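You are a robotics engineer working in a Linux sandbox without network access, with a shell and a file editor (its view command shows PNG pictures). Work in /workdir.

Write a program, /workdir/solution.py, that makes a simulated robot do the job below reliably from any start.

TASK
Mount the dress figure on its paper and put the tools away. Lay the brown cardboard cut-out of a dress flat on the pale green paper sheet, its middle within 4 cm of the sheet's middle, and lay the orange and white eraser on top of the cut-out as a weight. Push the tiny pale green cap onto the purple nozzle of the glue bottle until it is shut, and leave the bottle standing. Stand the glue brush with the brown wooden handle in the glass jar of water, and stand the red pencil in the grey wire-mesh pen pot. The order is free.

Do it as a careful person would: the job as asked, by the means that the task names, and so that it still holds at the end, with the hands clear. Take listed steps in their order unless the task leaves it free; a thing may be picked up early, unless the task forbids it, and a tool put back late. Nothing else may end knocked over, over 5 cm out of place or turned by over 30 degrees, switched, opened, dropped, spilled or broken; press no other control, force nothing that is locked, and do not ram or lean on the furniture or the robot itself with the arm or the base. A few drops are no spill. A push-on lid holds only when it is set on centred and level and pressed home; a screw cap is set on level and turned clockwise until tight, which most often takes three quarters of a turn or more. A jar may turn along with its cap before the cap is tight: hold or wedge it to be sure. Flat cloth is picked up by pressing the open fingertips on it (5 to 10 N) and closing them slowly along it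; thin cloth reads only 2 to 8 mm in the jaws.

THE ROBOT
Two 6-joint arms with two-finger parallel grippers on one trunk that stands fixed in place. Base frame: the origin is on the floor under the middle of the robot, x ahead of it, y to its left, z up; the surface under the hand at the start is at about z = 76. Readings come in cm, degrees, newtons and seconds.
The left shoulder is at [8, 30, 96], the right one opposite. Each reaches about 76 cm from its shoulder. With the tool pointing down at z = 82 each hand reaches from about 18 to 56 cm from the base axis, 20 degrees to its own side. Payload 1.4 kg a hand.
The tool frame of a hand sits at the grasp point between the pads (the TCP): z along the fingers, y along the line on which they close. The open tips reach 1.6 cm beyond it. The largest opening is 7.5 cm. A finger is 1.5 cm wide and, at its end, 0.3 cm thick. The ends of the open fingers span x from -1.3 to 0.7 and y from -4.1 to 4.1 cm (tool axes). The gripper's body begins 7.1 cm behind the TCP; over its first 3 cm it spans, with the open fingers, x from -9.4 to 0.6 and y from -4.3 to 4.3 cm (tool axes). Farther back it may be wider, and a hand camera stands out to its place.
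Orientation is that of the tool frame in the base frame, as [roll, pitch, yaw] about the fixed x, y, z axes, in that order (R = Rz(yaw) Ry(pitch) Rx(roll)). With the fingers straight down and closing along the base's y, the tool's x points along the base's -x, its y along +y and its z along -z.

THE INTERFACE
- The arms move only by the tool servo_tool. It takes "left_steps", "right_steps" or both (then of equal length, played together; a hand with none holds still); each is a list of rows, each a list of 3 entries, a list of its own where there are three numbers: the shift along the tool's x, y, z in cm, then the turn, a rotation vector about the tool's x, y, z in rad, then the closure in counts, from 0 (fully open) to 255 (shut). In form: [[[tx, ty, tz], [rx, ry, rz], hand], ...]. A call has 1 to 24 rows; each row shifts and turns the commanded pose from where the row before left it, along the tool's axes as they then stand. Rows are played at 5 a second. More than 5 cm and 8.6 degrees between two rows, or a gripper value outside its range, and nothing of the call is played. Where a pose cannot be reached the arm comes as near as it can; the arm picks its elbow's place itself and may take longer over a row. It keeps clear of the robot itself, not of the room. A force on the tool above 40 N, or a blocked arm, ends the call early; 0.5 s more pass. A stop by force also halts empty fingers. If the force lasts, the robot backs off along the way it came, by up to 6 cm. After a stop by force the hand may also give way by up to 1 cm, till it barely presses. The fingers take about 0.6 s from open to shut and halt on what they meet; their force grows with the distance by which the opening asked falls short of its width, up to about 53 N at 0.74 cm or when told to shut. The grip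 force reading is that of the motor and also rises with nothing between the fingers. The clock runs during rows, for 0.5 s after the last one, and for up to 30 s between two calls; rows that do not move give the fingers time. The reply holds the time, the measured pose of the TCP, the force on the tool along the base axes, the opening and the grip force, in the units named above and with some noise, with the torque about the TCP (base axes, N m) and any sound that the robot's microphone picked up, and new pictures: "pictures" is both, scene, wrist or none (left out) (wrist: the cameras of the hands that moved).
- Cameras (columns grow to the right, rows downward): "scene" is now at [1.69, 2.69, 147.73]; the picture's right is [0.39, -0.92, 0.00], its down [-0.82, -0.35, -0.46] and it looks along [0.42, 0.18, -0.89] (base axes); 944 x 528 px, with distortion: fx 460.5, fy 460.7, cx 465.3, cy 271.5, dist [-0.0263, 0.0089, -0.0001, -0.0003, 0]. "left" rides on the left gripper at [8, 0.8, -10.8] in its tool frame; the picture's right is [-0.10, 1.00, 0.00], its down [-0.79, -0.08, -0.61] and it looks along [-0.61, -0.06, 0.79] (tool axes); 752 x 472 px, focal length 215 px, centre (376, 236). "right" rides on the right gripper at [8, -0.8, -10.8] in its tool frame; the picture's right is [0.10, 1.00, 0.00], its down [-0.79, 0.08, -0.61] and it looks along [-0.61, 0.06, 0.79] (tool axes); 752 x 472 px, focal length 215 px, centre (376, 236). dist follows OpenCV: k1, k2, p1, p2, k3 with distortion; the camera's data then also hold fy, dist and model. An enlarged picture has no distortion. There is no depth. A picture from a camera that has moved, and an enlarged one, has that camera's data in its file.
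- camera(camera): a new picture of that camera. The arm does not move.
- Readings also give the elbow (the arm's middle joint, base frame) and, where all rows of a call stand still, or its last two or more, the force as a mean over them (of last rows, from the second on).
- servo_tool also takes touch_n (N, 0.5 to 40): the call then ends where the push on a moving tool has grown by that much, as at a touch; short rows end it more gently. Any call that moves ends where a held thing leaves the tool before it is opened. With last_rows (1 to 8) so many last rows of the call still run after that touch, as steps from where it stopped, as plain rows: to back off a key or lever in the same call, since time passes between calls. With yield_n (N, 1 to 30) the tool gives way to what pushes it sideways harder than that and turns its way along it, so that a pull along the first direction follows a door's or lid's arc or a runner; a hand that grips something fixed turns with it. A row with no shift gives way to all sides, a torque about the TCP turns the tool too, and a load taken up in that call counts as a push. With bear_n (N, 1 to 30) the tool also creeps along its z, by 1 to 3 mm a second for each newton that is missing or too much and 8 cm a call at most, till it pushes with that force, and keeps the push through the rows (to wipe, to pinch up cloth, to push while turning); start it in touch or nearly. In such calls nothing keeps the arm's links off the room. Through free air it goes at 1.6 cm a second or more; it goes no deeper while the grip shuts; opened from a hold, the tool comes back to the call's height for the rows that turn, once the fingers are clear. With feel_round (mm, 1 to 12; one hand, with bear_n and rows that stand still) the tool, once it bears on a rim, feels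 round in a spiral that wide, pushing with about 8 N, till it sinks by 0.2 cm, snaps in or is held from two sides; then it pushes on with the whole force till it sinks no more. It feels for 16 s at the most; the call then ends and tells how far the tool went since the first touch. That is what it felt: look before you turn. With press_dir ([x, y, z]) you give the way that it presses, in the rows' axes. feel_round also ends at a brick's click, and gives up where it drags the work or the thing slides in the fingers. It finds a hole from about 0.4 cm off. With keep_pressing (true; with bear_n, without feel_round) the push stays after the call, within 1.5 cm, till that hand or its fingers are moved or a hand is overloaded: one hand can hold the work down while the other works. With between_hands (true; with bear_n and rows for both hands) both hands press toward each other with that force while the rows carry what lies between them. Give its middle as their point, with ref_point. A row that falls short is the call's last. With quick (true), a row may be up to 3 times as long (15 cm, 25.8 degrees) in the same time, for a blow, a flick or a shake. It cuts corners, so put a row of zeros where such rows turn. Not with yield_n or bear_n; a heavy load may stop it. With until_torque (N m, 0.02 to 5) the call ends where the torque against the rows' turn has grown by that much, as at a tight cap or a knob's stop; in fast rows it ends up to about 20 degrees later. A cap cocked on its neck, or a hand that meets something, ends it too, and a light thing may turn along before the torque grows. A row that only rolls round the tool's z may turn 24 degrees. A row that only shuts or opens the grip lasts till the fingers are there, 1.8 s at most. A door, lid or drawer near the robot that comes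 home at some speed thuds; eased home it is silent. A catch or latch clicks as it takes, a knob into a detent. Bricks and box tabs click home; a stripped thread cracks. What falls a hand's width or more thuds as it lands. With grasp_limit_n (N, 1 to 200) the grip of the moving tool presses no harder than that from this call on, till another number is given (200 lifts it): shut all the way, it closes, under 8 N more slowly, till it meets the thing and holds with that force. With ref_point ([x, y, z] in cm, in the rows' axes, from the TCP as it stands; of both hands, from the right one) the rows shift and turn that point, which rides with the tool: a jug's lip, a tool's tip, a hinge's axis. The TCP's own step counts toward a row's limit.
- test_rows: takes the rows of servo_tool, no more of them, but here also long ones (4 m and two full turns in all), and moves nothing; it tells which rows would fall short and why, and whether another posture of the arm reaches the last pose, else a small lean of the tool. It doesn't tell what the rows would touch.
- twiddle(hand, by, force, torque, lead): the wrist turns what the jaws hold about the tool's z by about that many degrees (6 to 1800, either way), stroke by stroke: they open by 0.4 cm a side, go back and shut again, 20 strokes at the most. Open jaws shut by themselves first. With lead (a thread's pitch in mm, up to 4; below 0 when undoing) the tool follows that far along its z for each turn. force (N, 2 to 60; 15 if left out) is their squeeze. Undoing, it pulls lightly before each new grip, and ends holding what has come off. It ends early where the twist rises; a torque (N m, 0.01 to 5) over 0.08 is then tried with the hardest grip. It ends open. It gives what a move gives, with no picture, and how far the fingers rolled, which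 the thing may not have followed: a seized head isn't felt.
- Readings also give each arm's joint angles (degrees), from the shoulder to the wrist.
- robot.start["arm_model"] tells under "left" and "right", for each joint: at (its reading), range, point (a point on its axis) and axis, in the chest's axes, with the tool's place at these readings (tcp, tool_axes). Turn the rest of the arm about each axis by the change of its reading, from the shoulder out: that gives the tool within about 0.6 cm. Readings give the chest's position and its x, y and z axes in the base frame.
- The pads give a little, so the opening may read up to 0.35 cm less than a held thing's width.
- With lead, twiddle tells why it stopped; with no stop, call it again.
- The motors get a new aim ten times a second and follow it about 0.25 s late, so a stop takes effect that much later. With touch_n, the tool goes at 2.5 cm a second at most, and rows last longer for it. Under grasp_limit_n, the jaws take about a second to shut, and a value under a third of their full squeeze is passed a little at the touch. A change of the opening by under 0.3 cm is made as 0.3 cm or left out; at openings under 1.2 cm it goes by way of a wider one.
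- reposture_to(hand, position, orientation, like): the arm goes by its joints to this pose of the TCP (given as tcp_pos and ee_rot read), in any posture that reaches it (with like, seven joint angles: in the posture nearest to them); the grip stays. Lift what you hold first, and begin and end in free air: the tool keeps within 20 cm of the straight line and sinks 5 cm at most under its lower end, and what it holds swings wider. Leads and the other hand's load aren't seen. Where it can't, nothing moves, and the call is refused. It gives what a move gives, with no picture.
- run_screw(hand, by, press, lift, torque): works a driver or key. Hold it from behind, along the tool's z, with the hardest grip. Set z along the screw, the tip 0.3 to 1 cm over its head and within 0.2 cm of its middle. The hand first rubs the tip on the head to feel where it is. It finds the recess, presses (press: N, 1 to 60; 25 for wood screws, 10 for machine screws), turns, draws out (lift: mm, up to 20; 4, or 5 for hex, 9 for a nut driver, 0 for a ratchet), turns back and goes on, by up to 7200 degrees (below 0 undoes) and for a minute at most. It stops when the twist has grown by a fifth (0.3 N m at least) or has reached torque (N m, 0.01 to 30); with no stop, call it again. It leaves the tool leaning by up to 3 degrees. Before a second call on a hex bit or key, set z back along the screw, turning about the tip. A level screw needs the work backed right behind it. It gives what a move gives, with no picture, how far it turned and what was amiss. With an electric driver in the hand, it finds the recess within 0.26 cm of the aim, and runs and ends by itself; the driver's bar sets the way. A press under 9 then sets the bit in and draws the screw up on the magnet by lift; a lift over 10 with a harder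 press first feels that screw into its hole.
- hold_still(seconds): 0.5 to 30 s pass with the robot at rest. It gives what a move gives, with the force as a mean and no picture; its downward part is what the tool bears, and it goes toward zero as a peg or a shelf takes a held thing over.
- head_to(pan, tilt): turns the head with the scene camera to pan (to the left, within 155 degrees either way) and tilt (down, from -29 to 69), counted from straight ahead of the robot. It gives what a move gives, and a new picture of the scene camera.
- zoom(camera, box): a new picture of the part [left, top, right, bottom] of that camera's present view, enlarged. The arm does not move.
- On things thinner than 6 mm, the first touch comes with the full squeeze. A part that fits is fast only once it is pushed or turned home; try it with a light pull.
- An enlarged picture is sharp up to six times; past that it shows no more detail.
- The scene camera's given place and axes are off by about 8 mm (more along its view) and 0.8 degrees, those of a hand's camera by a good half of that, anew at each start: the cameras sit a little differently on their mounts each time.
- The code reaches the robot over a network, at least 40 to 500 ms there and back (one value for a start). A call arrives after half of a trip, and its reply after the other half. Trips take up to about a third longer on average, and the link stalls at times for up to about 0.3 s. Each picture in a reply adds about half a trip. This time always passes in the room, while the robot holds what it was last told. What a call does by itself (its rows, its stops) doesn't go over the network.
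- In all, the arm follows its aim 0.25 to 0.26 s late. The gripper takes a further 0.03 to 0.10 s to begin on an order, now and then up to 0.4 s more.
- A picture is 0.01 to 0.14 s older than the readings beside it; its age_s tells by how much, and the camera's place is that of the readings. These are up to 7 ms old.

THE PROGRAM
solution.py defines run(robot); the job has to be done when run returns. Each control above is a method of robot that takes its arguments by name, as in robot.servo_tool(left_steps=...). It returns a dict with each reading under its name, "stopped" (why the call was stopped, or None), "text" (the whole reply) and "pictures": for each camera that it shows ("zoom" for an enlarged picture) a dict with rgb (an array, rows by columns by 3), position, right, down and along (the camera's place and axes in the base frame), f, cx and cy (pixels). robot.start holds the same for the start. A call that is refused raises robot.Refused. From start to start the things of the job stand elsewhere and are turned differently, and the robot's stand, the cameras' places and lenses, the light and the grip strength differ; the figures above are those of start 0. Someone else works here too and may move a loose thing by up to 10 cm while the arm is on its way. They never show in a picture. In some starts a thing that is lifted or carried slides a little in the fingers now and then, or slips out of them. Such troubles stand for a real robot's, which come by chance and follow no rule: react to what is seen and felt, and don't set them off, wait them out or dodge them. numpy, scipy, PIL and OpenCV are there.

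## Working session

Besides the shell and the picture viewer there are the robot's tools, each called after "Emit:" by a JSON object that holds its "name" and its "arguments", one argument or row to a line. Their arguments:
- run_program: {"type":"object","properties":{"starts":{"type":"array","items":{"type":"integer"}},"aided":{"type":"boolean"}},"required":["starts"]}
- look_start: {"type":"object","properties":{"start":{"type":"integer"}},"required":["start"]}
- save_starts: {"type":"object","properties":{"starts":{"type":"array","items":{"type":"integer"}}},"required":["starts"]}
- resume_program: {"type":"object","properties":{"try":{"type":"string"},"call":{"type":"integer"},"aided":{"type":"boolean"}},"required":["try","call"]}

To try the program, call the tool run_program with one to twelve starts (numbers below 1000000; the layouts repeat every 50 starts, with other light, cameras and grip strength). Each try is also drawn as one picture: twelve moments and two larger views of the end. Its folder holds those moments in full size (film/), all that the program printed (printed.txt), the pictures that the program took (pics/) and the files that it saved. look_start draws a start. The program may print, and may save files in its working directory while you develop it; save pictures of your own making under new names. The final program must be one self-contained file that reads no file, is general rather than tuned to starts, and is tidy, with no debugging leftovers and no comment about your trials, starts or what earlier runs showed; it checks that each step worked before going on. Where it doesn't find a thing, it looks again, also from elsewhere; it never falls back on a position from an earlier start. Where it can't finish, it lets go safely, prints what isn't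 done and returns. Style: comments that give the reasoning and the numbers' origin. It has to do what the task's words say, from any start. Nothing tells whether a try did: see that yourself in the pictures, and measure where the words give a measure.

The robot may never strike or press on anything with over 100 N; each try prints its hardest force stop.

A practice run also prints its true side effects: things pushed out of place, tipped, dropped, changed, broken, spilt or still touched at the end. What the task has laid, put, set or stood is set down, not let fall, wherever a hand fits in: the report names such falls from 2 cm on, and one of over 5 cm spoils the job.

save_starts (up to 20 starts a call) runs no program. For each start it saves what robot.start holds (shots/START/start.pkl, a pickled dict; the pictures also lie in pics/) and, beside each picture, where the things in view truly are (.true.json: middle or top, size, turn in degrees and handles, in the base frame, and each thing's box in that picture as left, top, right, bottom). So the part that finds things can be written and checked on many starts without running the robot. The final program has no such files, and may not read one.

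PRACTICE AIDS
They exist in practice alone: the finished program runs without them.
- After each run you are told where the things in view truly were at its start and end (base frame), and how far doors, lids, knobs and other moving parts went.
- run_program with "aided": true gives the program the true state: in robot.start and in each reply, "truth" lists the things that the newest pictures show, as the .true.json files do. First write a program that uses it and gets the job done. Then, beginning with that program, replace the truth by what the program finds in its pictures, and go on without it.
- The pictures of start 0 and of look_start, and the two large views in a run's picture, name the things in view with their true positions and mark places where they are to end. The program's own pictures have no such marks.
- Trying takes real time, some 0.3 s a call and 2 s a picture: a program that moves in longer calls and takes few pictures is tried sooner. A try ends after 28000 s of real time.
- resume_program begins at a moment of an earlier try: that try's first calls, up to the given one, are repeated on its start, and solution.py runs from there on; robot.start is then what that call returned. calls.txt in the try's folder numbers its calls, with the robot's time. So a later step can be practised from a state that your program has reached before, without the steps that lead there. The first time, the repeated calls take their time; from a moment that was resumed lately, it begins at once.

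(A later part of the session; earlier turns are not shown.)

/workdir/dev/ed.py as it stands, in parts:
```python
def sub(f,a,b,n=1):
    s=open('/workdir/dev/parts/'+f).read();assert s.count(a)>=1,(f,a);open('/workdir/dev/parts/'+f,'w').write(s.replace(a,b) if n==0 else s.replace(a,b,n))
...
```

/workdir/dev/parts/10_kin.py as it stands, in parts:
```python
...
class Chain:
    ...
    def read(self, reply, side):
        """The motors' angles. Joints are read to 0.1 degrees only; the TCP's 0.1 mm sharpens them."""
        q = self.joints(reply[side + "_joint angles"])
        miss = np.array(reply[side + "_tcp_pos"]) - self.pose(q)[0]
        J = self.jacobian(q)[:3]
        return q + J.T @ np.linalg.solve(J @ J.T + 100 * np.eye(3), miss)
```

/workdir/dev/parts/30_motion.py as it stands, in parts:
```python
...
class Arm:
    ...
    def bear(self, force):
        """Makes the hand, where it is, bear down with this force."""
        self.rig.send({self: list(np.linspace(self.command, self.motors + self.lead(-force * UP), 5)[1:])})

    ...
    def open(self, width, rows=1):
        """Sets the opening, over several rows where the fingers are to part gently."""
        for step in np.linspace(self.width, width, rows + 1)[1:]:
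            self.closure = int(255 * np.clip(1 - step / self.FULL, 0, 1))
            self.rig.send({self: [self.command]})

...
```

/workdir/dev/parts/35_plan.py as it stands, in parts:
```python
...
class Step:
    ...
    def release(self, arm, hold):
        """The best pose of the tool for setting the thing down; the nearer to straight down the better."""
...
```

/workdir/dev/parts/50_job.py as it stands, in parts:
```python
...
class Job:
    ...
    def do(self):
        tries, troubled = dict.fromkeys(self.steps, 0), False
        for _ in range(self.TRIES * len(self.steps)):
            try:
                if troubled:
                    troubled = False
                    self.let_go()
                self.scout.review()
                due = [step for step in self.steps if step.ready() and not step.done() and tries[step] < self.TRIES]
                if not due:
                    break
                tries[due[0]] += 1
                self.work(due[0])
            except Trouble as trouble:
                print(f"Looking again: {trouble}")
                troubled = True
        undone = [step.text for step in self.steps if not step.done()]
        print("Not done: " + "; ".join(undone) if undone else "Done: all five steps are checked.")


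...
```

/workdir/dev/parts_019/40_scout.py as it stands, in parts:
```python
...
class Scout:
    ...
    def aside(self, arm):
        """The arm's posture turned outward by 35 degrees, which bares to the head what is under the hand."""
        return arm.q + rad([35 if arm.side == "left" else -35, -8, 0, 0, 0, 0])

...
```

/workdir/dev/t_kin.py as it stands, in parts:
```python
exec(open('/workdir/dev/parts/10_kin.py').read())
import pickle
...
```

Emit:
{"name": "run_program", "arguments": {
  "starts": [331,302,305,336,337,338],
  "aided": true
}}

```text
start 331: the program ran to its end; ended at 363 s after 215 calls; force stops 0; side effects: cutout was dropped, not set down; cardboard dress cut-out was let fall 7 cm into its place; picture: runs/030_start331/film.png
truly, at the start (base frame, cm): cardboard dress cut-out middle [49.5, -17.0, 76.2], turned -109.0 degrees; green paper sheet middle [29.0, -17.0, 76.2], its own corners [[18.1, -2.4, 76.1], [18.9, -32.0, 77.0], [39.9, -31.3, 77.4], [39.1, -1.9, 76.1]], 100% lying open; eraser middle [63.6, -23.9, 76.6], turned -34.0 degrees; glue bottle middle [53.2, 8.0, 82.4], turned 68.0 degrees; glue brush middle [44.8, 33.7, 76.6], turned -136.0 degrees; brush water jar middle [48.4, -6.0, 80.4], turned -153.0 degrees; pencil middle [34.0, 15.0, 76.4], turned 146.0 degrees; pen pot middle [62.3, 0.5, 80.9], turned -161.0 degrees; masking tape roll middle [60.0, 30.0, 76.9], turned -90.0 degrees; glue bottle cap middle [33.0, 5.0, 77.1], turned -90.0 degrees; cardboard base middle [29.9, 54.8, 76.5], turned 0.0 degrees; lake photo middle [51.5, 56.5, 76.1], its own corners [[46.3, 59.1, 76.0], [47.1, 52.7, 76.0], [56.7, 53.9, 76.0], [55.9, 60.3, 76.0]], 100% lying open; rolled paper rose middle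 [52.0, -58.5, 76.6], turned -90.0 degrees; cardboard strut middle [65.0, 51.0, 76.2], turned -102.0 degrees; rolled paper rose middle [58.5, -57.5, 76.6], turned -90.0 degrees; photo frame middle [72.6, 21.6, 76.5], turned -90.0 degrees
truly, at the end (base frame, cm): cardboard dress cut-out middle [28.6, -17.0, 76.3], turned -90.0 degrees; green paper sheet middle [28.5, -17.4, 76.2], its own corners [[17.7, -2.8, 76.1], [18.4, -32.3, 77.0], [39.4, -31.7, 77.4], [38.7, -2.3, 76.1]], 100% lying open; eraser middle [63.6, -23.9, 76.6], turned -34.0 degrees; glue bottle middle [53.2, 8.0, 82.4], turned 68.0 degrees; glue brush middle [44.8, 33.7, 76.6], turned -136.0 degrees; brush water jar middle [48.4, -6.0, 80.4], turned -153.0 degrees; pencil middle [34.0, 15.0, 76.4], turned 146.0 degrees; pen pot middle [62.3, 0.5, 80.9], turned -161.0 degrees; glue bottle cap middle [33.0, 5.0, 77.1], turned -90.0 degrees; cardboard base middle [29.9, 54.8, 76.5], turned 0.0 degrees; lake photo middle [51.5, 56.5, 76.1], its own corners [[46.3, 59.1, 76.0], [47.1, 52.7, 76.0], [56.7, 53.9, 76.0], [55.9, 60.3, 76.0]], 100% lying open; poppies photo middle [52.5, 66.0, 76.2], its own corners [[48.2, 69.9, 76.0], [47.2, 63.6, 76.0], [56.8, 62.1, 76.0], [57.8, 68.4, 76.0]], 100% lying open
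truly, parts that move: printer power key slides from 0 (shut) to 2 (open) mm: -0 at the start, -0 to -0 on the way, -0 at the end; glue gun stand turns from 0 (shut) to 95 (open) degrees: 0.2 at the start, 0.2 to 0.2 on the way, 0.2 at the end
Looking again: stopped in row 12 (right hand): the held thing left the tool; the commanded pose is now the mea
Looking again: stopped in row 6 (right hand): the held thing left the tool; the commanded pose is now the meas

start 302: the program ran to its end; ended at 291 s after 159 calls; force stops 0; side effects: none; picture: runs/030_start302/film.png
truly, at the start (base frame, cm): cardboard dress cut-out middle [40.2, -10.6, 76.2], turned -4.0 degrees; green paper sheet middle [24.0, -7.0, 76.2], its own corners [[13.1, 7.6, 76.1], [13.9, -22.0, 77.0], [34.9, -21.3, 77.4], [34.1, 8.1, 76.1]], 100% lying open; eraser middle [55.2, -9.2, 76.6], turned -154.0 degrees; glue bottle middle [34.3, 11.5, 82.4], turned 172.0 degrees; glue brush middle [43.3, 35.3, 76.6], turned -57.0 degrees; brush water jar middle [55.0, 2.0, 80.4], turned -17.0 degrees; pencil middle [41.0, 20.0, 76.4], turned 30.0 degrees; pen pot middle [60.5, 14.3, 80.9], turned -143.0 degrees; masking tape roll middle [55.0, 40.0, 76.9], turned -90.0 degrees; glue bottle cap middle [28.0, 15.0, 77.1], turned -90.0 degrees; rolled paper rose middle [47.0, -48.5, 76.6], turned -90.0 degrees; rolled paper rose middle [53.5, -47.5, 76.6], turned -90.0 degrees; rolled paper rose middle [51.5, -52.5, 76.6], turned -90.0 degrees; photo frame middle [67.6, 31.6, 76.5], turned -90.0 degrees; wooden star middle [59.6, -52.6, 76.2], turned -50.0 degrees; ruler middle [71.5, -30.0, 76.1], turned -91.0 degrees
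truly, at the end (base frame, cm): cardboard dress cut-out middle [23.8, -7.7, 76.3], turned -29.0 degrees; green paper sheet middle [23.7, -7.0, 76.2], its own corners [[13.1, 7.8, 76.1], [13.2, -21.8, 77.0], [34.2, -21.6, 77.4], [34.1, 7.8, 76.1]], 100% lying open; eraser middle [55.2, -9.2, 76.6], turned -154.0 degrees; glue bottle middle [34.3, 11.5, 82.4], turned 172.0 degrees; glue brush middle [43.3, 35.3, 76.6], turned -57.0 degrees; brush water jar middle [55.0, 2.0, 80.4], turned -17.0 degrees; pencil middle [41.0, 20.0, 76.4], turned 30.0 degrees; pen pot middle [60.5, 14.3, 80.9], turned -143.0 degrees; glue bottle cap middle [28.0, 15.0, 77.1], turned -90.0 degrees; cardboard base middle [24.9, 64.8, 76.5], turned 0.0 degrees; lake photo middle [46.5, 66.5, 76.1], its own corners [[41.3, 69.1, 76.0], [42.1, 62.7, 76.0], [51.7, 63.9, 76.0], [50.9, 70.3, 76.0]], 100% lying open; poppies photo middle [47.5, 76.0, 76.2], its own corners [[43.2, 79.9, 76.0], [42.2, 73.6, 76.0], [51.8, 72.1, 76.0], [52.8, 78.4, 76.0]], 100% lying open
truly, parts that move: glue gun switch slides from 0 (shut) to 7 (open) mm: 0 at the start, 0 to 0 on the way, 0 at the end; glue gun stand turns from 0 (shut) to 95 (open) degrees: 0.2 at the start, 0.2 to 0.2 on the way, 0.2 at the end; glue gun trigger slides from 0 (shut) to 11 (open) mm: -0 at the start, -0 to -0 on the way, -0 at the end; glue stick in the gun slides from 0 (shut) to 52 (open) mm: 0 at the start, 0 to 0 on the way, 0 at the end

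start 305: the program ran to its end; ended at 295 s after 166 calls; force stops 0; side effects: none; picture: runs/030_start305/film.png
truly, at the start (base frame, cm): cardboard dress cut-out middle [58.2, -20.2, 76.2], turned 36.0 degrees; green paper sheet middle [29.0, -12.0, 76.2], its own corners [[18.1, 2.6, 76.1], [18.9, -27.0, 77.0], [39.9, -26.3, 77.4], [39.1, 3.1, 76.1]], 100% lying open; eraser middle [57.5, -6.3, 76.6], turned -9.0 degrees; glue bottle middle [43.4, 3.9, 82.4], turned 162.0 degrees; glue brush middle [31.2, 37.5, 76.6], turned -131.0 degrees; brush water jar middle [45.0, 12.0, 80.4], turned -162.0 degrees; pencil middle [31.8, 19.3, 76.4], turned -9.0 degrees; pen pot middle [65.8, 8.9, 80.9], turned 68.0 degrees; masking tape roll middle [60.0, 35.0, 76.9], turned -90.0 degrees; glue bottle cap middle [33.0, 10.0, 77.1], turned -90.0 degrees; rolled paper rose middle [52.0, -53.5, 76.6], turned -90.0 degrees; rolled paper rose middle [58.5, -52.5, 76.6], turned -90.0 degrees; cardboard base middle [29.9, 59.8, 76.5], turned 0.0 degrees; rolled paper rose middle [56.5, -57.5, 76.6], turned -90.0 degrees; photo frame middle [72.6, 26.6, 76.5], turned -90.0 degrees; lake photo middle [51.5, 61.5, 76.1], its own corners [[46.3, 64.1, 76.0], [47.1, 57.7, 76.0], [56.7, 58.9, 76.0], [55.9, 65.3, 76.0]], 100% lying open
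truly, at the end (base frame, cm): cardboard dress cut-out middle [28.4, -8.5, 76.3], turned -90.0 degrees; green paper sheet middle [28.6, -8.3, 76.2], its own corners [[16.5, 5.3, 76.1], [19.8, -24.1, 77.2], [40.7, -21.7, 77.2], [37.4, 7.6, 76.1]], 100% lying open; glue bottle middle [43.4, 3.9, 82.4], turned 162.0 degrees; glue brush middle [31.2, 37.5, 76.6], turned -131.0 degrees; brush water jar middle [45.0, 12.0, 80.4], turned -162.0 degrees; pencil middle [31.8, 19.3, 76.4], turned -9.0 degrees; pen pot middle [65.8, 8.9, 80.9], turned 68.0 degrees; glue bottle cap middle [33.0, 10.0, 77.1], turned -90.0 degrees; rolled paper rose middle [52.0, -53.5, 76.6], turned -90.0 degrees
truly, parts that move: glue gun stand turns from 0 (shut) to 95 (open) degrees: 0.2 at the start, 0.2 to 0.2 on the way, 0.2 at the end; printer power key slides from 0 (shut) to 2 (open) mm: -0 at the start, -0 to -0 on the way, -0 at the end; printer print key slides from 0 (shut) to 2 (open) mm: -0 at the start, -0 to -0 on the way, -0 at the end

start 336: the program ran to its end; ended at 267 s after 158 calls; force stops 0; side effects: none; picture: runs/030_start336/film.png
truly, at the start (base frame, cm): cardboard dress cut-out middle [45.8, -32.3, 76.2], turned -8.0 degrees; green paper sheet middle [24.0, -17.0, 76.2], its own corners [[13.1, -2.4, 76.1], [13.9, -32.0, 77.0], [34.9, -31.3, 77.4], [34.1, -1.9, 76.1]], 100% lying open; eraser middle [54.1, -15.6, 76.6], turned -13.0 degrees; glue bottle middle [38.6, -3.2, 82.4], turned -78.0 degrees; glue brush middle [39.4, 36.6, 76.6], turned 136.0 degrees; brush water jar middle [48.6, -4.2, 80.4], turned 121.0 degrees; pencil middle [34.9, 12.4, 76.4], turned 111.0 degrees; pen pot middle [46.5, 9.1, 80.9],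 turned -46.0 degrees; masking tape roll middle [55.0, 30.0, 76.9], turned -90.0 degrees; lake photo middle [46.5, 56.5, 76.1], its own corners [[41.3, 59.1, 76.0], [42.1, 52.7, 76.0], [51.7, 53.9, 76.0], [50.9, 60.3, 76.0]], 100% lying open; glue bottle cap middle [28.0, 5.0, 77.1], turned -90.0 degrees; cardboard strut middle [60.0, 51.0, 76.2], turned -102.0 degrees; cardboard base middle [24.9, 54.8, 76.5], turned 0.0 degrees; photo frame middle [67.6, 21.6, 76.5], turned -90.0 degrees; rolled paper rose middle [47.0, -58.5, 76.6], turned -90.0 degrees; rolled paper rose middle [53.5, -57.5, 76.6], turned -90.0 degrees
truly, at the end (base frame, cm): cardboard dress cut-out middle [24.3, -18.4, 76.3], turned -30.0 degrees; green paper sheet middle [24.5, -17.7, 76.2], its own corners [[13.4, -3.3, 76.1], [14.6, -32.8, 77.0], [35.6, -31.8, 77.4], [34.4, -2.4, 76.1]], 100% lying open; eraser middle [54.1, -15.6, 76.6], turned -13.0 degrees; glue bottle middle [38.6, -3.2, 82.4], turned -78.0 degrees; glue brush middle [39.4, 36.6, 76.6], turned 136.0 degrees; brush water jar middle [48.6, -4.2, 80.4], turned 121.0 degrees; pencil middle [34.9, 12.4, 76.4], turned 111.0 degrees; pen pot middle [46.5, 9.1, 80.9], turned -46.0 degrees; glue bottle cap middle [28.0, 5.0, 77.1], turned -90.0 degrees; cardboard base middle [24.9, 54.8, 76.5], turned 0.0 degrees; lake photo middle [46.5, 56.5, 76.1], its own corners [[41.3, 59.1, 76.0], [42.1, 52.7, 76.0], [51.7, 53.9, 76.0], [50.9, 60.3, 76.0]], 100% lying open; poppies photo middle [47.5, 66.0, 76.2], its own corners [[43.2, 69.9, 76.0], [42.2, 63.6, 76.0], [51.8, 62.1, 76.0], [52.8, 68.4, 76.0]], 100% lying open
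truly, parts that move: printer power key slides from 0 (shut) to 2 (open) mm: -0 at the start, -0 to -0 on the way, -0 at the end; printer print key slides from 0 (shut) to 2 (open) mm: -0 at the start, -0 to -0 on the way, -0 at the end; glue gun stand turns from 0 (shut) to 95 (open) degrees: 0.2 at the start, 0.2 to 0.2 on the way, 0.2 at the end; glue stick in the gun slides from 0 (shut) to 52 (open) mm: 0 at the start, 0 to 0 on the way, 0 at the end; glue gun switch slides from 0 (shut) to 7 (open) mm: 0 at the start, 0 to 0 on the way, 0 at the end

start 337: the program ran to its end; ended at 278 s after 145 calls; force stops 0; side effects: none; picture: runs/030_start337/film.png
truly, at the start (base frame, cm): cardboard dress cut-out middle [51.3, -32.4, 76.2], turned -37.0 degrees; green paper sheet middle [29.0, -17.0, 76.2], its own corners [[18.1, -2.4, 76.1], [18.9, -32.0, 77.0], [39.9, -31.3, 77.4], [39.1, -1.9, 76.1]], 100% lying open; eraser middle [57.6, -8.9, 76.6], turned 12.0 degrees; glue bottle middle [42.0, 1.5, 82.4], turned -59.0 degrees; glue brush middle [42.7, 23.2, 76.6], turned 95.0 degrees; brush water jar middle [46.5, -18.7, 80.4], turned -4.0 degrees; pencil middle [25.8, 13.6, 76.4], turned -68.0 degrees; pen pot middle [52.1, 8.6, 80.9], turned 97.0 degrees; masking tape roll middle [60.0, 30.0, 76.9], turned -90.0 degrees; glue bottle cap middle [33.0, 5.0, 77.1], turned -90.0 degrees; cardboard base middle [29.9, 54.8, 76.5], turned 0.0 degrees; lake photo middle [51.5, 56.5, 76.1], its own corners [[46.3, 59.1, 76.0], [47.1, 52.7, 76.0], [56.7, 53.9, 76.0], [55.9, 60.3, 76.0]], 100% lying open; rolled paper rose middle [52.0, -58.5, 76.6], turned -90.0 degrees; cardboard strut middle [65.0, 51.0, 76.2], turned -102.0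 degrees; rolled paper rose middle [58.5, -57.5, 76.6], turned -90.0 degrees; photo frame middle [72.6, 21.6, 76.5], turned -90.0 degrees
truly, at the end (base frame, cm): cardboard dress cut-out middle [28.9, -16.1, 76.3], turned -60.0 degrees; green paper sheet middle [28.6, -15.8, 76.2], its own corners [[17.2, -1.7, 76.1], [19.1, -31.2, 77.0], [40.0, -29.7, 77.4], [38.1, -0.3, 76.1]], 100% lying open; eraser middle [57.6, -8.9, 76.6], turned 12.0 degrees; glue bottle middle [42.0, 1.5, 82.4], turned -59.0 degrees; glue brush middle [42.7, 23.2, 76.6], turned 95.0 degrees; brush water jar middle [46.5, -18.7, 80.4], turned -4.0 degrees; pencil middle [25.8, 13.6, 76.4], turned -68.0 degrees; pen pot middle [52.1, 8.6, 80.9], turned 97.0 degrees; glue bottle cap middle [33.0, 5.0, 77.1], turned -90.0 degrees; cardboard base middle [29.9, 54.8, 76.5], turned 0.0 degrees; lake photo middle [51.5, 56.5, 76.1], its own corners [[46.3, 59.1, 76.0], [47.1, 52.7, 76.0], [56.7, 53.9, 76.0], [55.9, 60.3, 76.0]], 100% lying open
truly, parts that move: printer power key slides from 0 (shut) to 2 (open) mm: -0 at the start, -0 to -0 on the way, -0 at the end

start 338: the program ran to its end; ended at 325 s after 175 calls; force stops 0; side effects: none; picture: runs/030_start338/film.png
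truly, at the start (base frame, cm): cardboard dress cut-out middle [55.4, -13.6, 76.2], turned -52.0 degrees; green paper sheet middle [34.0, -12.0, 76.2], its own corners [[23.1, 2.6, 76.1], [23.9, -27.0, 77.0], [44.9, -26.3, 77.4], [44.1, 3.1, 76.1]], 100% lying open; eraser middle [69.4, -4.2, 76.6], turned 112.0 degrees; glue bottle middle [46.2, 5.6, 82.4], turned -22.0 degrees; glue brush middle [50.2, 38.7, 76.6], turned -20.0 degrees; brush water jar middle [59.5, 2.2, 80.4], turned -106.0 degrees; pencil middle [40.1, 26.4, 76.4], turned 45.0 degrees; pen pot middle [53.7, 17.4, 80.9], turned -122.0 degrees; glue bottle cap middle [38.0, 10.0, 77.1], turned -90.0 degrees; masking tape roll middle [65.0, 35.0, 76.9], turned -90.0 degrees; rolled paper rose middle [57.0, -53.5, 76.6], turned -90.0 degrees; cardboard base middle [34.9, 59.8, 76.5], turned 0.0 degrees; rolled paper rose middle [63.5, -52.5, 76.6], turned -90.0 degrees; rolled paper rose middle [61.5, -57.5, 76.6], turned -90.0 degrees; lake photo middle [56.5, 61.5, 76.1], its own corners [[51.3, 64.1, 76.0], [52.1, 57.7, 76.0], [61.7, 58.9, 76.0], [60.9, 65.3, 76.0]], 100% lying open; photo frame middle [77.6, 26.6, 76.5], turned -90.0 degrees
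truly, at the end (base frame, cm): cardboard dress cut-out middle [33.9, -11.3, 76.3], turned -63.0 degrees; green paper sheet middle [33.4, -11.5, 76.2], its own corners [[22.0, 2.7, 76.1], [23.8, -26.8, 77.0], [44.7, -25.4, 77.4], [43.0, 4.0, 76.1]], 100% lying open; eraser middle [69.4, -4.2, 76.6], turned 112.0 degrees; glue bottle middle [46.2, 5.6, 82.4], turned -22.0 degrees; glue brush middle [50.2, 38.7, 76.6], turned -20.0 degrees; brush water jar middle [59.5, 2.2, 80.4], turned -106.0 degrees; pencil middle [40.1, 26.4, 76.4], turned 45.0 degrees; pen pot middle [53.7, 17.4, 80.9], turned -122.0 degrees; glue bottle cap middle [38.0, 10.0, 77.1], turned -90.0 degrees
```

```bash
cd /workdir && for r in runs/030*; do echo $r; grep -E "EXP|Looking" $r/debug.txt | sed 's/EXP //' | cut -c1-110 | tr '\n' '|' | sed 's/|\([0-9]* put\)/|\1/g; s/\(put[^|]*\)|/\1\n/g'; done
```

```text
runs/030_start302
29 shut 0 16 dz -0.03 w 3.04 ([24.0, -7.0, 76.2], 77.4)|30 picked ([24.0, -7.0, 76.2], 77.4)|37 lift_off 0.02 2 calls|42 put ([23.4, -6.8, 76.2], 77.4) ([23.5, -7.5, 76.3], -31.0, 0)
55 lift_off 0.07 3 calls|56 shut 1 6 dz -0.04 w 3.08 ([23.5, -6.9, 76.1], 77.4)|57 picked ([23.5, -6.9, 76.2], 77.4)|65 lift_off 0.04 2 calls|70 put ([23.4, -6.9, 76.2], 77.4) ([23.5, -7.7, 76.3], -30.0, 0)
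82 lift_off 0.1 2 calls|83 shut 2 16 dz -0.06 w 3.08 ([23.7, -7.1, 76.1], 77.4)|84 picked ([23.7, -7.1, 76.2], 77.4)|94 lift_off 0.14 4 calls|99 put ([23.7, -7.1, 76.2], 77.4) ([23.8, -7.2, 76.3], -29.0, 1)
111 lift_off 0.16 2 calls|112 shut 3 6 dz -0.1 w 3.27 ([23.7, -7.1, 76.2], 77.4)|113 picked ([23.7, -7.1, 76.2], 77.4)|122 lift_off 0.09 3 calls|127 put ([23.7, -7.1, 76.2], 77.4) ([23.7, -7.1, 76.3], -31.0, 1)
140 lift_off 0.14 2 calls|141 shut 4 16 dz -0.03 w 3.2 ([23.7, -7.0, 76.1], 77.4)|142 picked ([23.7, -7.0, 76.2], 77.4)|154 lift_off 0.1 2 calls|159 put ([23.7, -7.0, 76.2], 77.4) ([23.8, -7.7, 76.3], -29.0, 0)
runs/030_start305
31 shut 0 16 dz 0.05 w 3.08 ([29.0, -12.0, 76.2], 77.4)|32 picked ([29.0, -12.0, 76.2], 77.4)|40 lift_off 0.08 2 calls|45 put ([29.0, -11.4, 76.2], 77.4) ([28.9, -11.5, 76.3], -88.0, 1)
56 lift_off 0.27 2 calls|57 shut 1 6 dz -0.19 w 3.21 ([29.0, -10.8, 76.2], 77.4)|58 picked ([29.0, -10.8, 76.2], 77.4)|70 lift_off 0.06 2 calls|75 put ([28.9, -10.8, 76.2], 77.4) ([28.7, -10.7, 76.3], -93.0, 1)
87 lift_off 0.06 2 calls|88 shut 2 16 dz 0.1 w 3.02 ([28.9, -10.5, 76.2], 77.4)|89 picked ([28.9, -10.5, 76.2], 77.4)|96 lift_off 0.04 2 calls|101 put ([28.9, -10.6, 76.2], 77.4) ([28.6, -10.9, 76.3], -90.0, 1)
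113 lift_off 0.1 2 calls|114 shut 3 6 dz -0.02 w 3.08 ([28.8, -9.8, 76.2], 77.4)|115 picked ([28.8, -9.8, 76.2], 77.4)|129 lift_off 0.07 2 calls|134 put ([28.8, -9.1, 76.2], 77.4) ([28.7, -9.5, 76.3], -91.0, 1)
151 lift_off 0.06 3 calls|152 shut 4 16 dz -0.0 w 3.04 ([28.7, -9.1, 76.2], 77.4)|153 picked ([28.7, -9.1, 76.2], 77.4)|161 lift_off 0.07 2 calls|166 put ([28.6, -8.3, 76.2], 77.4) ([28.4, -8.5, 76.3], -90.0, 1)
runs/030_start331
28 shut 0 16 dz -0.03 w 3.04 ([29.0, -17.0, 76.2], 77.4)|29 picked ([29.0, -17.0, 76.2], 77.4)|31 Looking again: stopped in row 12 (right hand): the held thing left the tool; the commanded pose is now the |65 lift_off 0.18 2 calls|66 shut 0 16 dz -0.0 w 3.01 ([28.9, -17.0, 76.2], 77.4)|67 picked ([28.9, -17.0, 76.2], 77.4)|75 lift_off 0.15 2 calls|80 put ([28.9, -16.9, 76.2], 77.4) ([28.4, -16.9, 76.3], -90.0, 1)
91 lift_off 0.11 3 calls|92 shut 1 6 dz -0.08 w 3.08 ([28.8, -17.1, 76.2], 77.4)|93 Looking again: stopped in row 6 (right hand): the held thing left the tool; the commanded pose is now the m|126 lift_off 0.11 2 calls|127 shut 1 6 dz -0.05 w 3.1 ([28.9, -17.1, 76.2], 77.4)|128 picked ([28.9, -17.1, 76.2], 77.4)|136 lift_off 0.09 2 calls|141 put ([28.9, -17.1, 76.2], 77.4) ([28.7, -17.1, 76.3], -90.0, 1)
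151 lift_off 0.07 2 calls|152 shut 2 16 dz -0.03 w 3.01 ([28.9, -17.1, 76.2], 77.4)|153 picked ([28.9, -17.1, 76.2], 77.4)|161 lift_off 0.14 2 calls|166 put ([28.8, -17.1, 76.2], 77.4) ([28.9, -17.1, 76.3], -90.0, 1)
176 lift_off 0.01 2 calls|177 shut 3 6 dz -0.02 w 3.08 ([28.7, -17.3, 76.2], 77.4)|178 picked ([28.7, -17.3, 76.2], 77.4)|185 lift_off 0.04 2 calls|190 put ([28.6, -16.8, 76.2], 77.4) ([28.6, -16.7, 76.3], -91.0, 1)
200 lift_off 0.05 2 calls|201 shut 4 16 dz -0.02 w 3.04 ([28.5, -17.4, 76.2], 77.4)|202 picked ([28.5, -17.4, 76.2], 77.4)|210 lift_off 0.08 2 calls|215 put ([28.5, -17.4, 76.2], 77.4) ([28.6, -17.0, 76.3], -90.0, 1)
runs/030_start336
30 shut 0 16 dz -0.01 w 3.04 ([24.0, -17.0, 76.2], 77.4)|31 picked ([24.0, -17.0, 76.2], 77.4)|40 lift_off 0.12 2 calls|45 put ([24.0, -17.0, 76.2], 77.4) ([23.7, -17.7, 76.3], -30.0, 0)
58 lift_off 0.13 2 calls|59 shut 1 6 dz -0.01 w 3.07 ([24.0, -17.0, 76.1], 77.4)|60 picked ([24.0, -17.0, 76.2], 77.4)|68 lift_off 0.14 2 calls|73 put ([23.9, -17.1, 76.2], 77.4) ([23.9, -17.7, 76.3], -29.0, 0)
85 lift_off 0.11 2 calls|86 shut 2 16 dz -0.03 w 3.04 ([23.9, -17.1, 76.1], 77.4)|87 picked ([23.9, -17.1, 76.2], 77.4)|96 lift_off 0.02 2 calls|101 put ([24.5, -17.5, 76.2], 77.4) ([24.3, -18.2, 76.3], -30.0, 0)
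114 lift_off 0.11 2 calls|115 shut 3 6 dz 0.01 w 3.09 ([24.4, -17.5, 76.2], 77.4)|116 picked ([24.4, -17.5, 76.2], 77.4)|124 lift_off 0.14 2 calls|129 put ([24.4, -17.6, 76.2], 77.4) ([24.2, -18.6, 76.3], -30.0, 0)
143 lift_off 0.12 3 calls|144 shut 4 16 dz -0.09 w 3.04 ([24.5, -17.7, 76.2], 77.4)|145 picked ([24.5, -17.7, 76.2], 77.4)|153 lift_off 0.12 2 calls|158 put ([24.5, -17.7, 76.2], 77.4) ([24.3, -18.4, 76.3], -30.0, 0)
runs/030_start337
30 shut 0 16 dz 0.01 w 3.05 ([29.0, -17.0, 76.2], 77.4)|31 picked ([29.0, -17.0, 76.2], 77.4)|39 lift_off 0.01 2 calls|44 put ([28.6, -16.4, 76.2], 77.4) ([28.6, -16.5, 76.3], -59.0, 1)
54 lift_off 0.1 2 calls|55 shut 1 6 dz -0.02 w 3.08 ([28.6, -16.4, 76.2], 77.4)|56 picked ([28.6, -16.4, 76.2], 77.4)|64 lift_off 0.07 2 calls|69 put ([28.6, -16.3, 76.2], 77.4) ([28.7, -17.1, 76.3], -60.0, 0)
79 lift_off 0.1 2 calls|80 shut 2 16 dz -0.03 w 3.02 ([28.6, -16.2, 76.2], 77.4)|81 picked ([28.6, -16.2, 76.2], 77.4)|89 lift_off 0.07 2 calls|94 put ([28.4, -15.9, 76.2], 77.4) ([28.8, -16.7, 76.3], -59.0, 0)
104 lift_off 0.12 2 calls|105 shut 3 6 dz 0.02 w 3.08 ([28.4, -15.9, 76.2], 77.4)|106 picked ([28.4, -15.9, 76.2], 77.4)|114 lift_off 0.1 2 calls|119 put ([28.5, -15.8, 76.2], 77.4) ([28.7, -16.3, 76.3], -60.0, 1)
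130 lift_off 0.16 2 calls|131 shut 4 16 dz -0.02 w 3.08 ([28.5, -15.8, 76.2], 77.4)|132 picked ([28.5, -15.8, 76.2], 77.4)|140 lift_off 0.13 2 calls|145 put ([28.6, -15.8, 76.2], 77.4) ([28.9, -16.1, 76.3], -60.0, 1)
runs/030_start338
30 shut 0 16 dz 0.0 w 1.21 ([34.0, -12.0, 76.2], 77.4)|31 picked ([34.0, -12.0, 76.2], 77.4)|39 lift_off 0.04 2 calls|44 put ([34.0, -12.0, 76.2], 77.4) ([33.5, -12.5, 76.3], -70.0, 1)
56 lift_off 0.03 3 calls|57 shut 1 6 dz 0.03 w 3.08 ([34.0, -11.9, 76.2], 77.4)|58 picked ([34.0, -11.9, 76.2], 77.4)|66 lift_off 0.14 2 calls|71 put ([33.9, -11.8, 76.2], 77.4) ([33.7, -11.5, 76.3], -60.0, 1)
88 lift_off 0.16 5 calls|89 shut 2 16 dz -0.07 w 3.29 ([33.9, -11.8, 76.2], 77.4)|90 picked ([33.9, -11.8, 76.2], 77.4)|101 lift_off 0.03 5 calls|106 put ([33.9, -11.8, 76.2], 77.4) ([34.0, -11.5, 76.3], -51.0, 0)
125 lift_off 0.09 5 calls|126 shut 3 6 dz -0.02 w 3.29 ([33.4, -11.3, 76.2], 77.4)|127 picked ([33.4, -11.3, 76.2], 77.4)|139 lift_off 0.18 5 calls|144 put ([33.5, -11.4, 76.2], 77.4) ([33.7, -11.2, 76.3], -52.0, 0)
160 lift_off 0.06 3 calls|161 shut 4 16 dz 0.08 w 3.22 ([33.2, -11.2, 76.2], 77.4)|162 picked ([33.2, -11.2, 76.2], 77.4)|170 lift_off 0.06 3 calls|175 put ([33.4, -11.5, 76.2], 77.4) ([33.9, -11.3, 76.3], -63.0, 1)
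```

```bash
cd /workdir && python3 - <<'E'
exec(open('dev/ed.py').read())
sub('50_job.py','''        for _ in range(self.TRIES * len(self.steps)):''','''        for _ in range((self.TRIES + 1) * len(self.steps)):''')
s=open('dev/parts/10_kin.py').read()
doc='''"""Mounts the dress figure on its paper and puts the tools away.

The arms' readings are off by several degrees, so the program first fits arms and cameras to each
other. It then finds each thing by its coloured outline, and for each step chooses the arm and the
hold that suit both the grasp and the release. A thing that cannot be taken to its place in one go
is first raked nearer or set aside. The hand's camera measures a thing again just before the grasp,
the grip and the place are checked before the jaws open, and the head looks the table over after
each step; what it finds undone is done again.
"""

'''
open('dev/parts/10_kin.py','w').write(doc+s)
E
sh dev/build.sh
```

```text
(no output)
```

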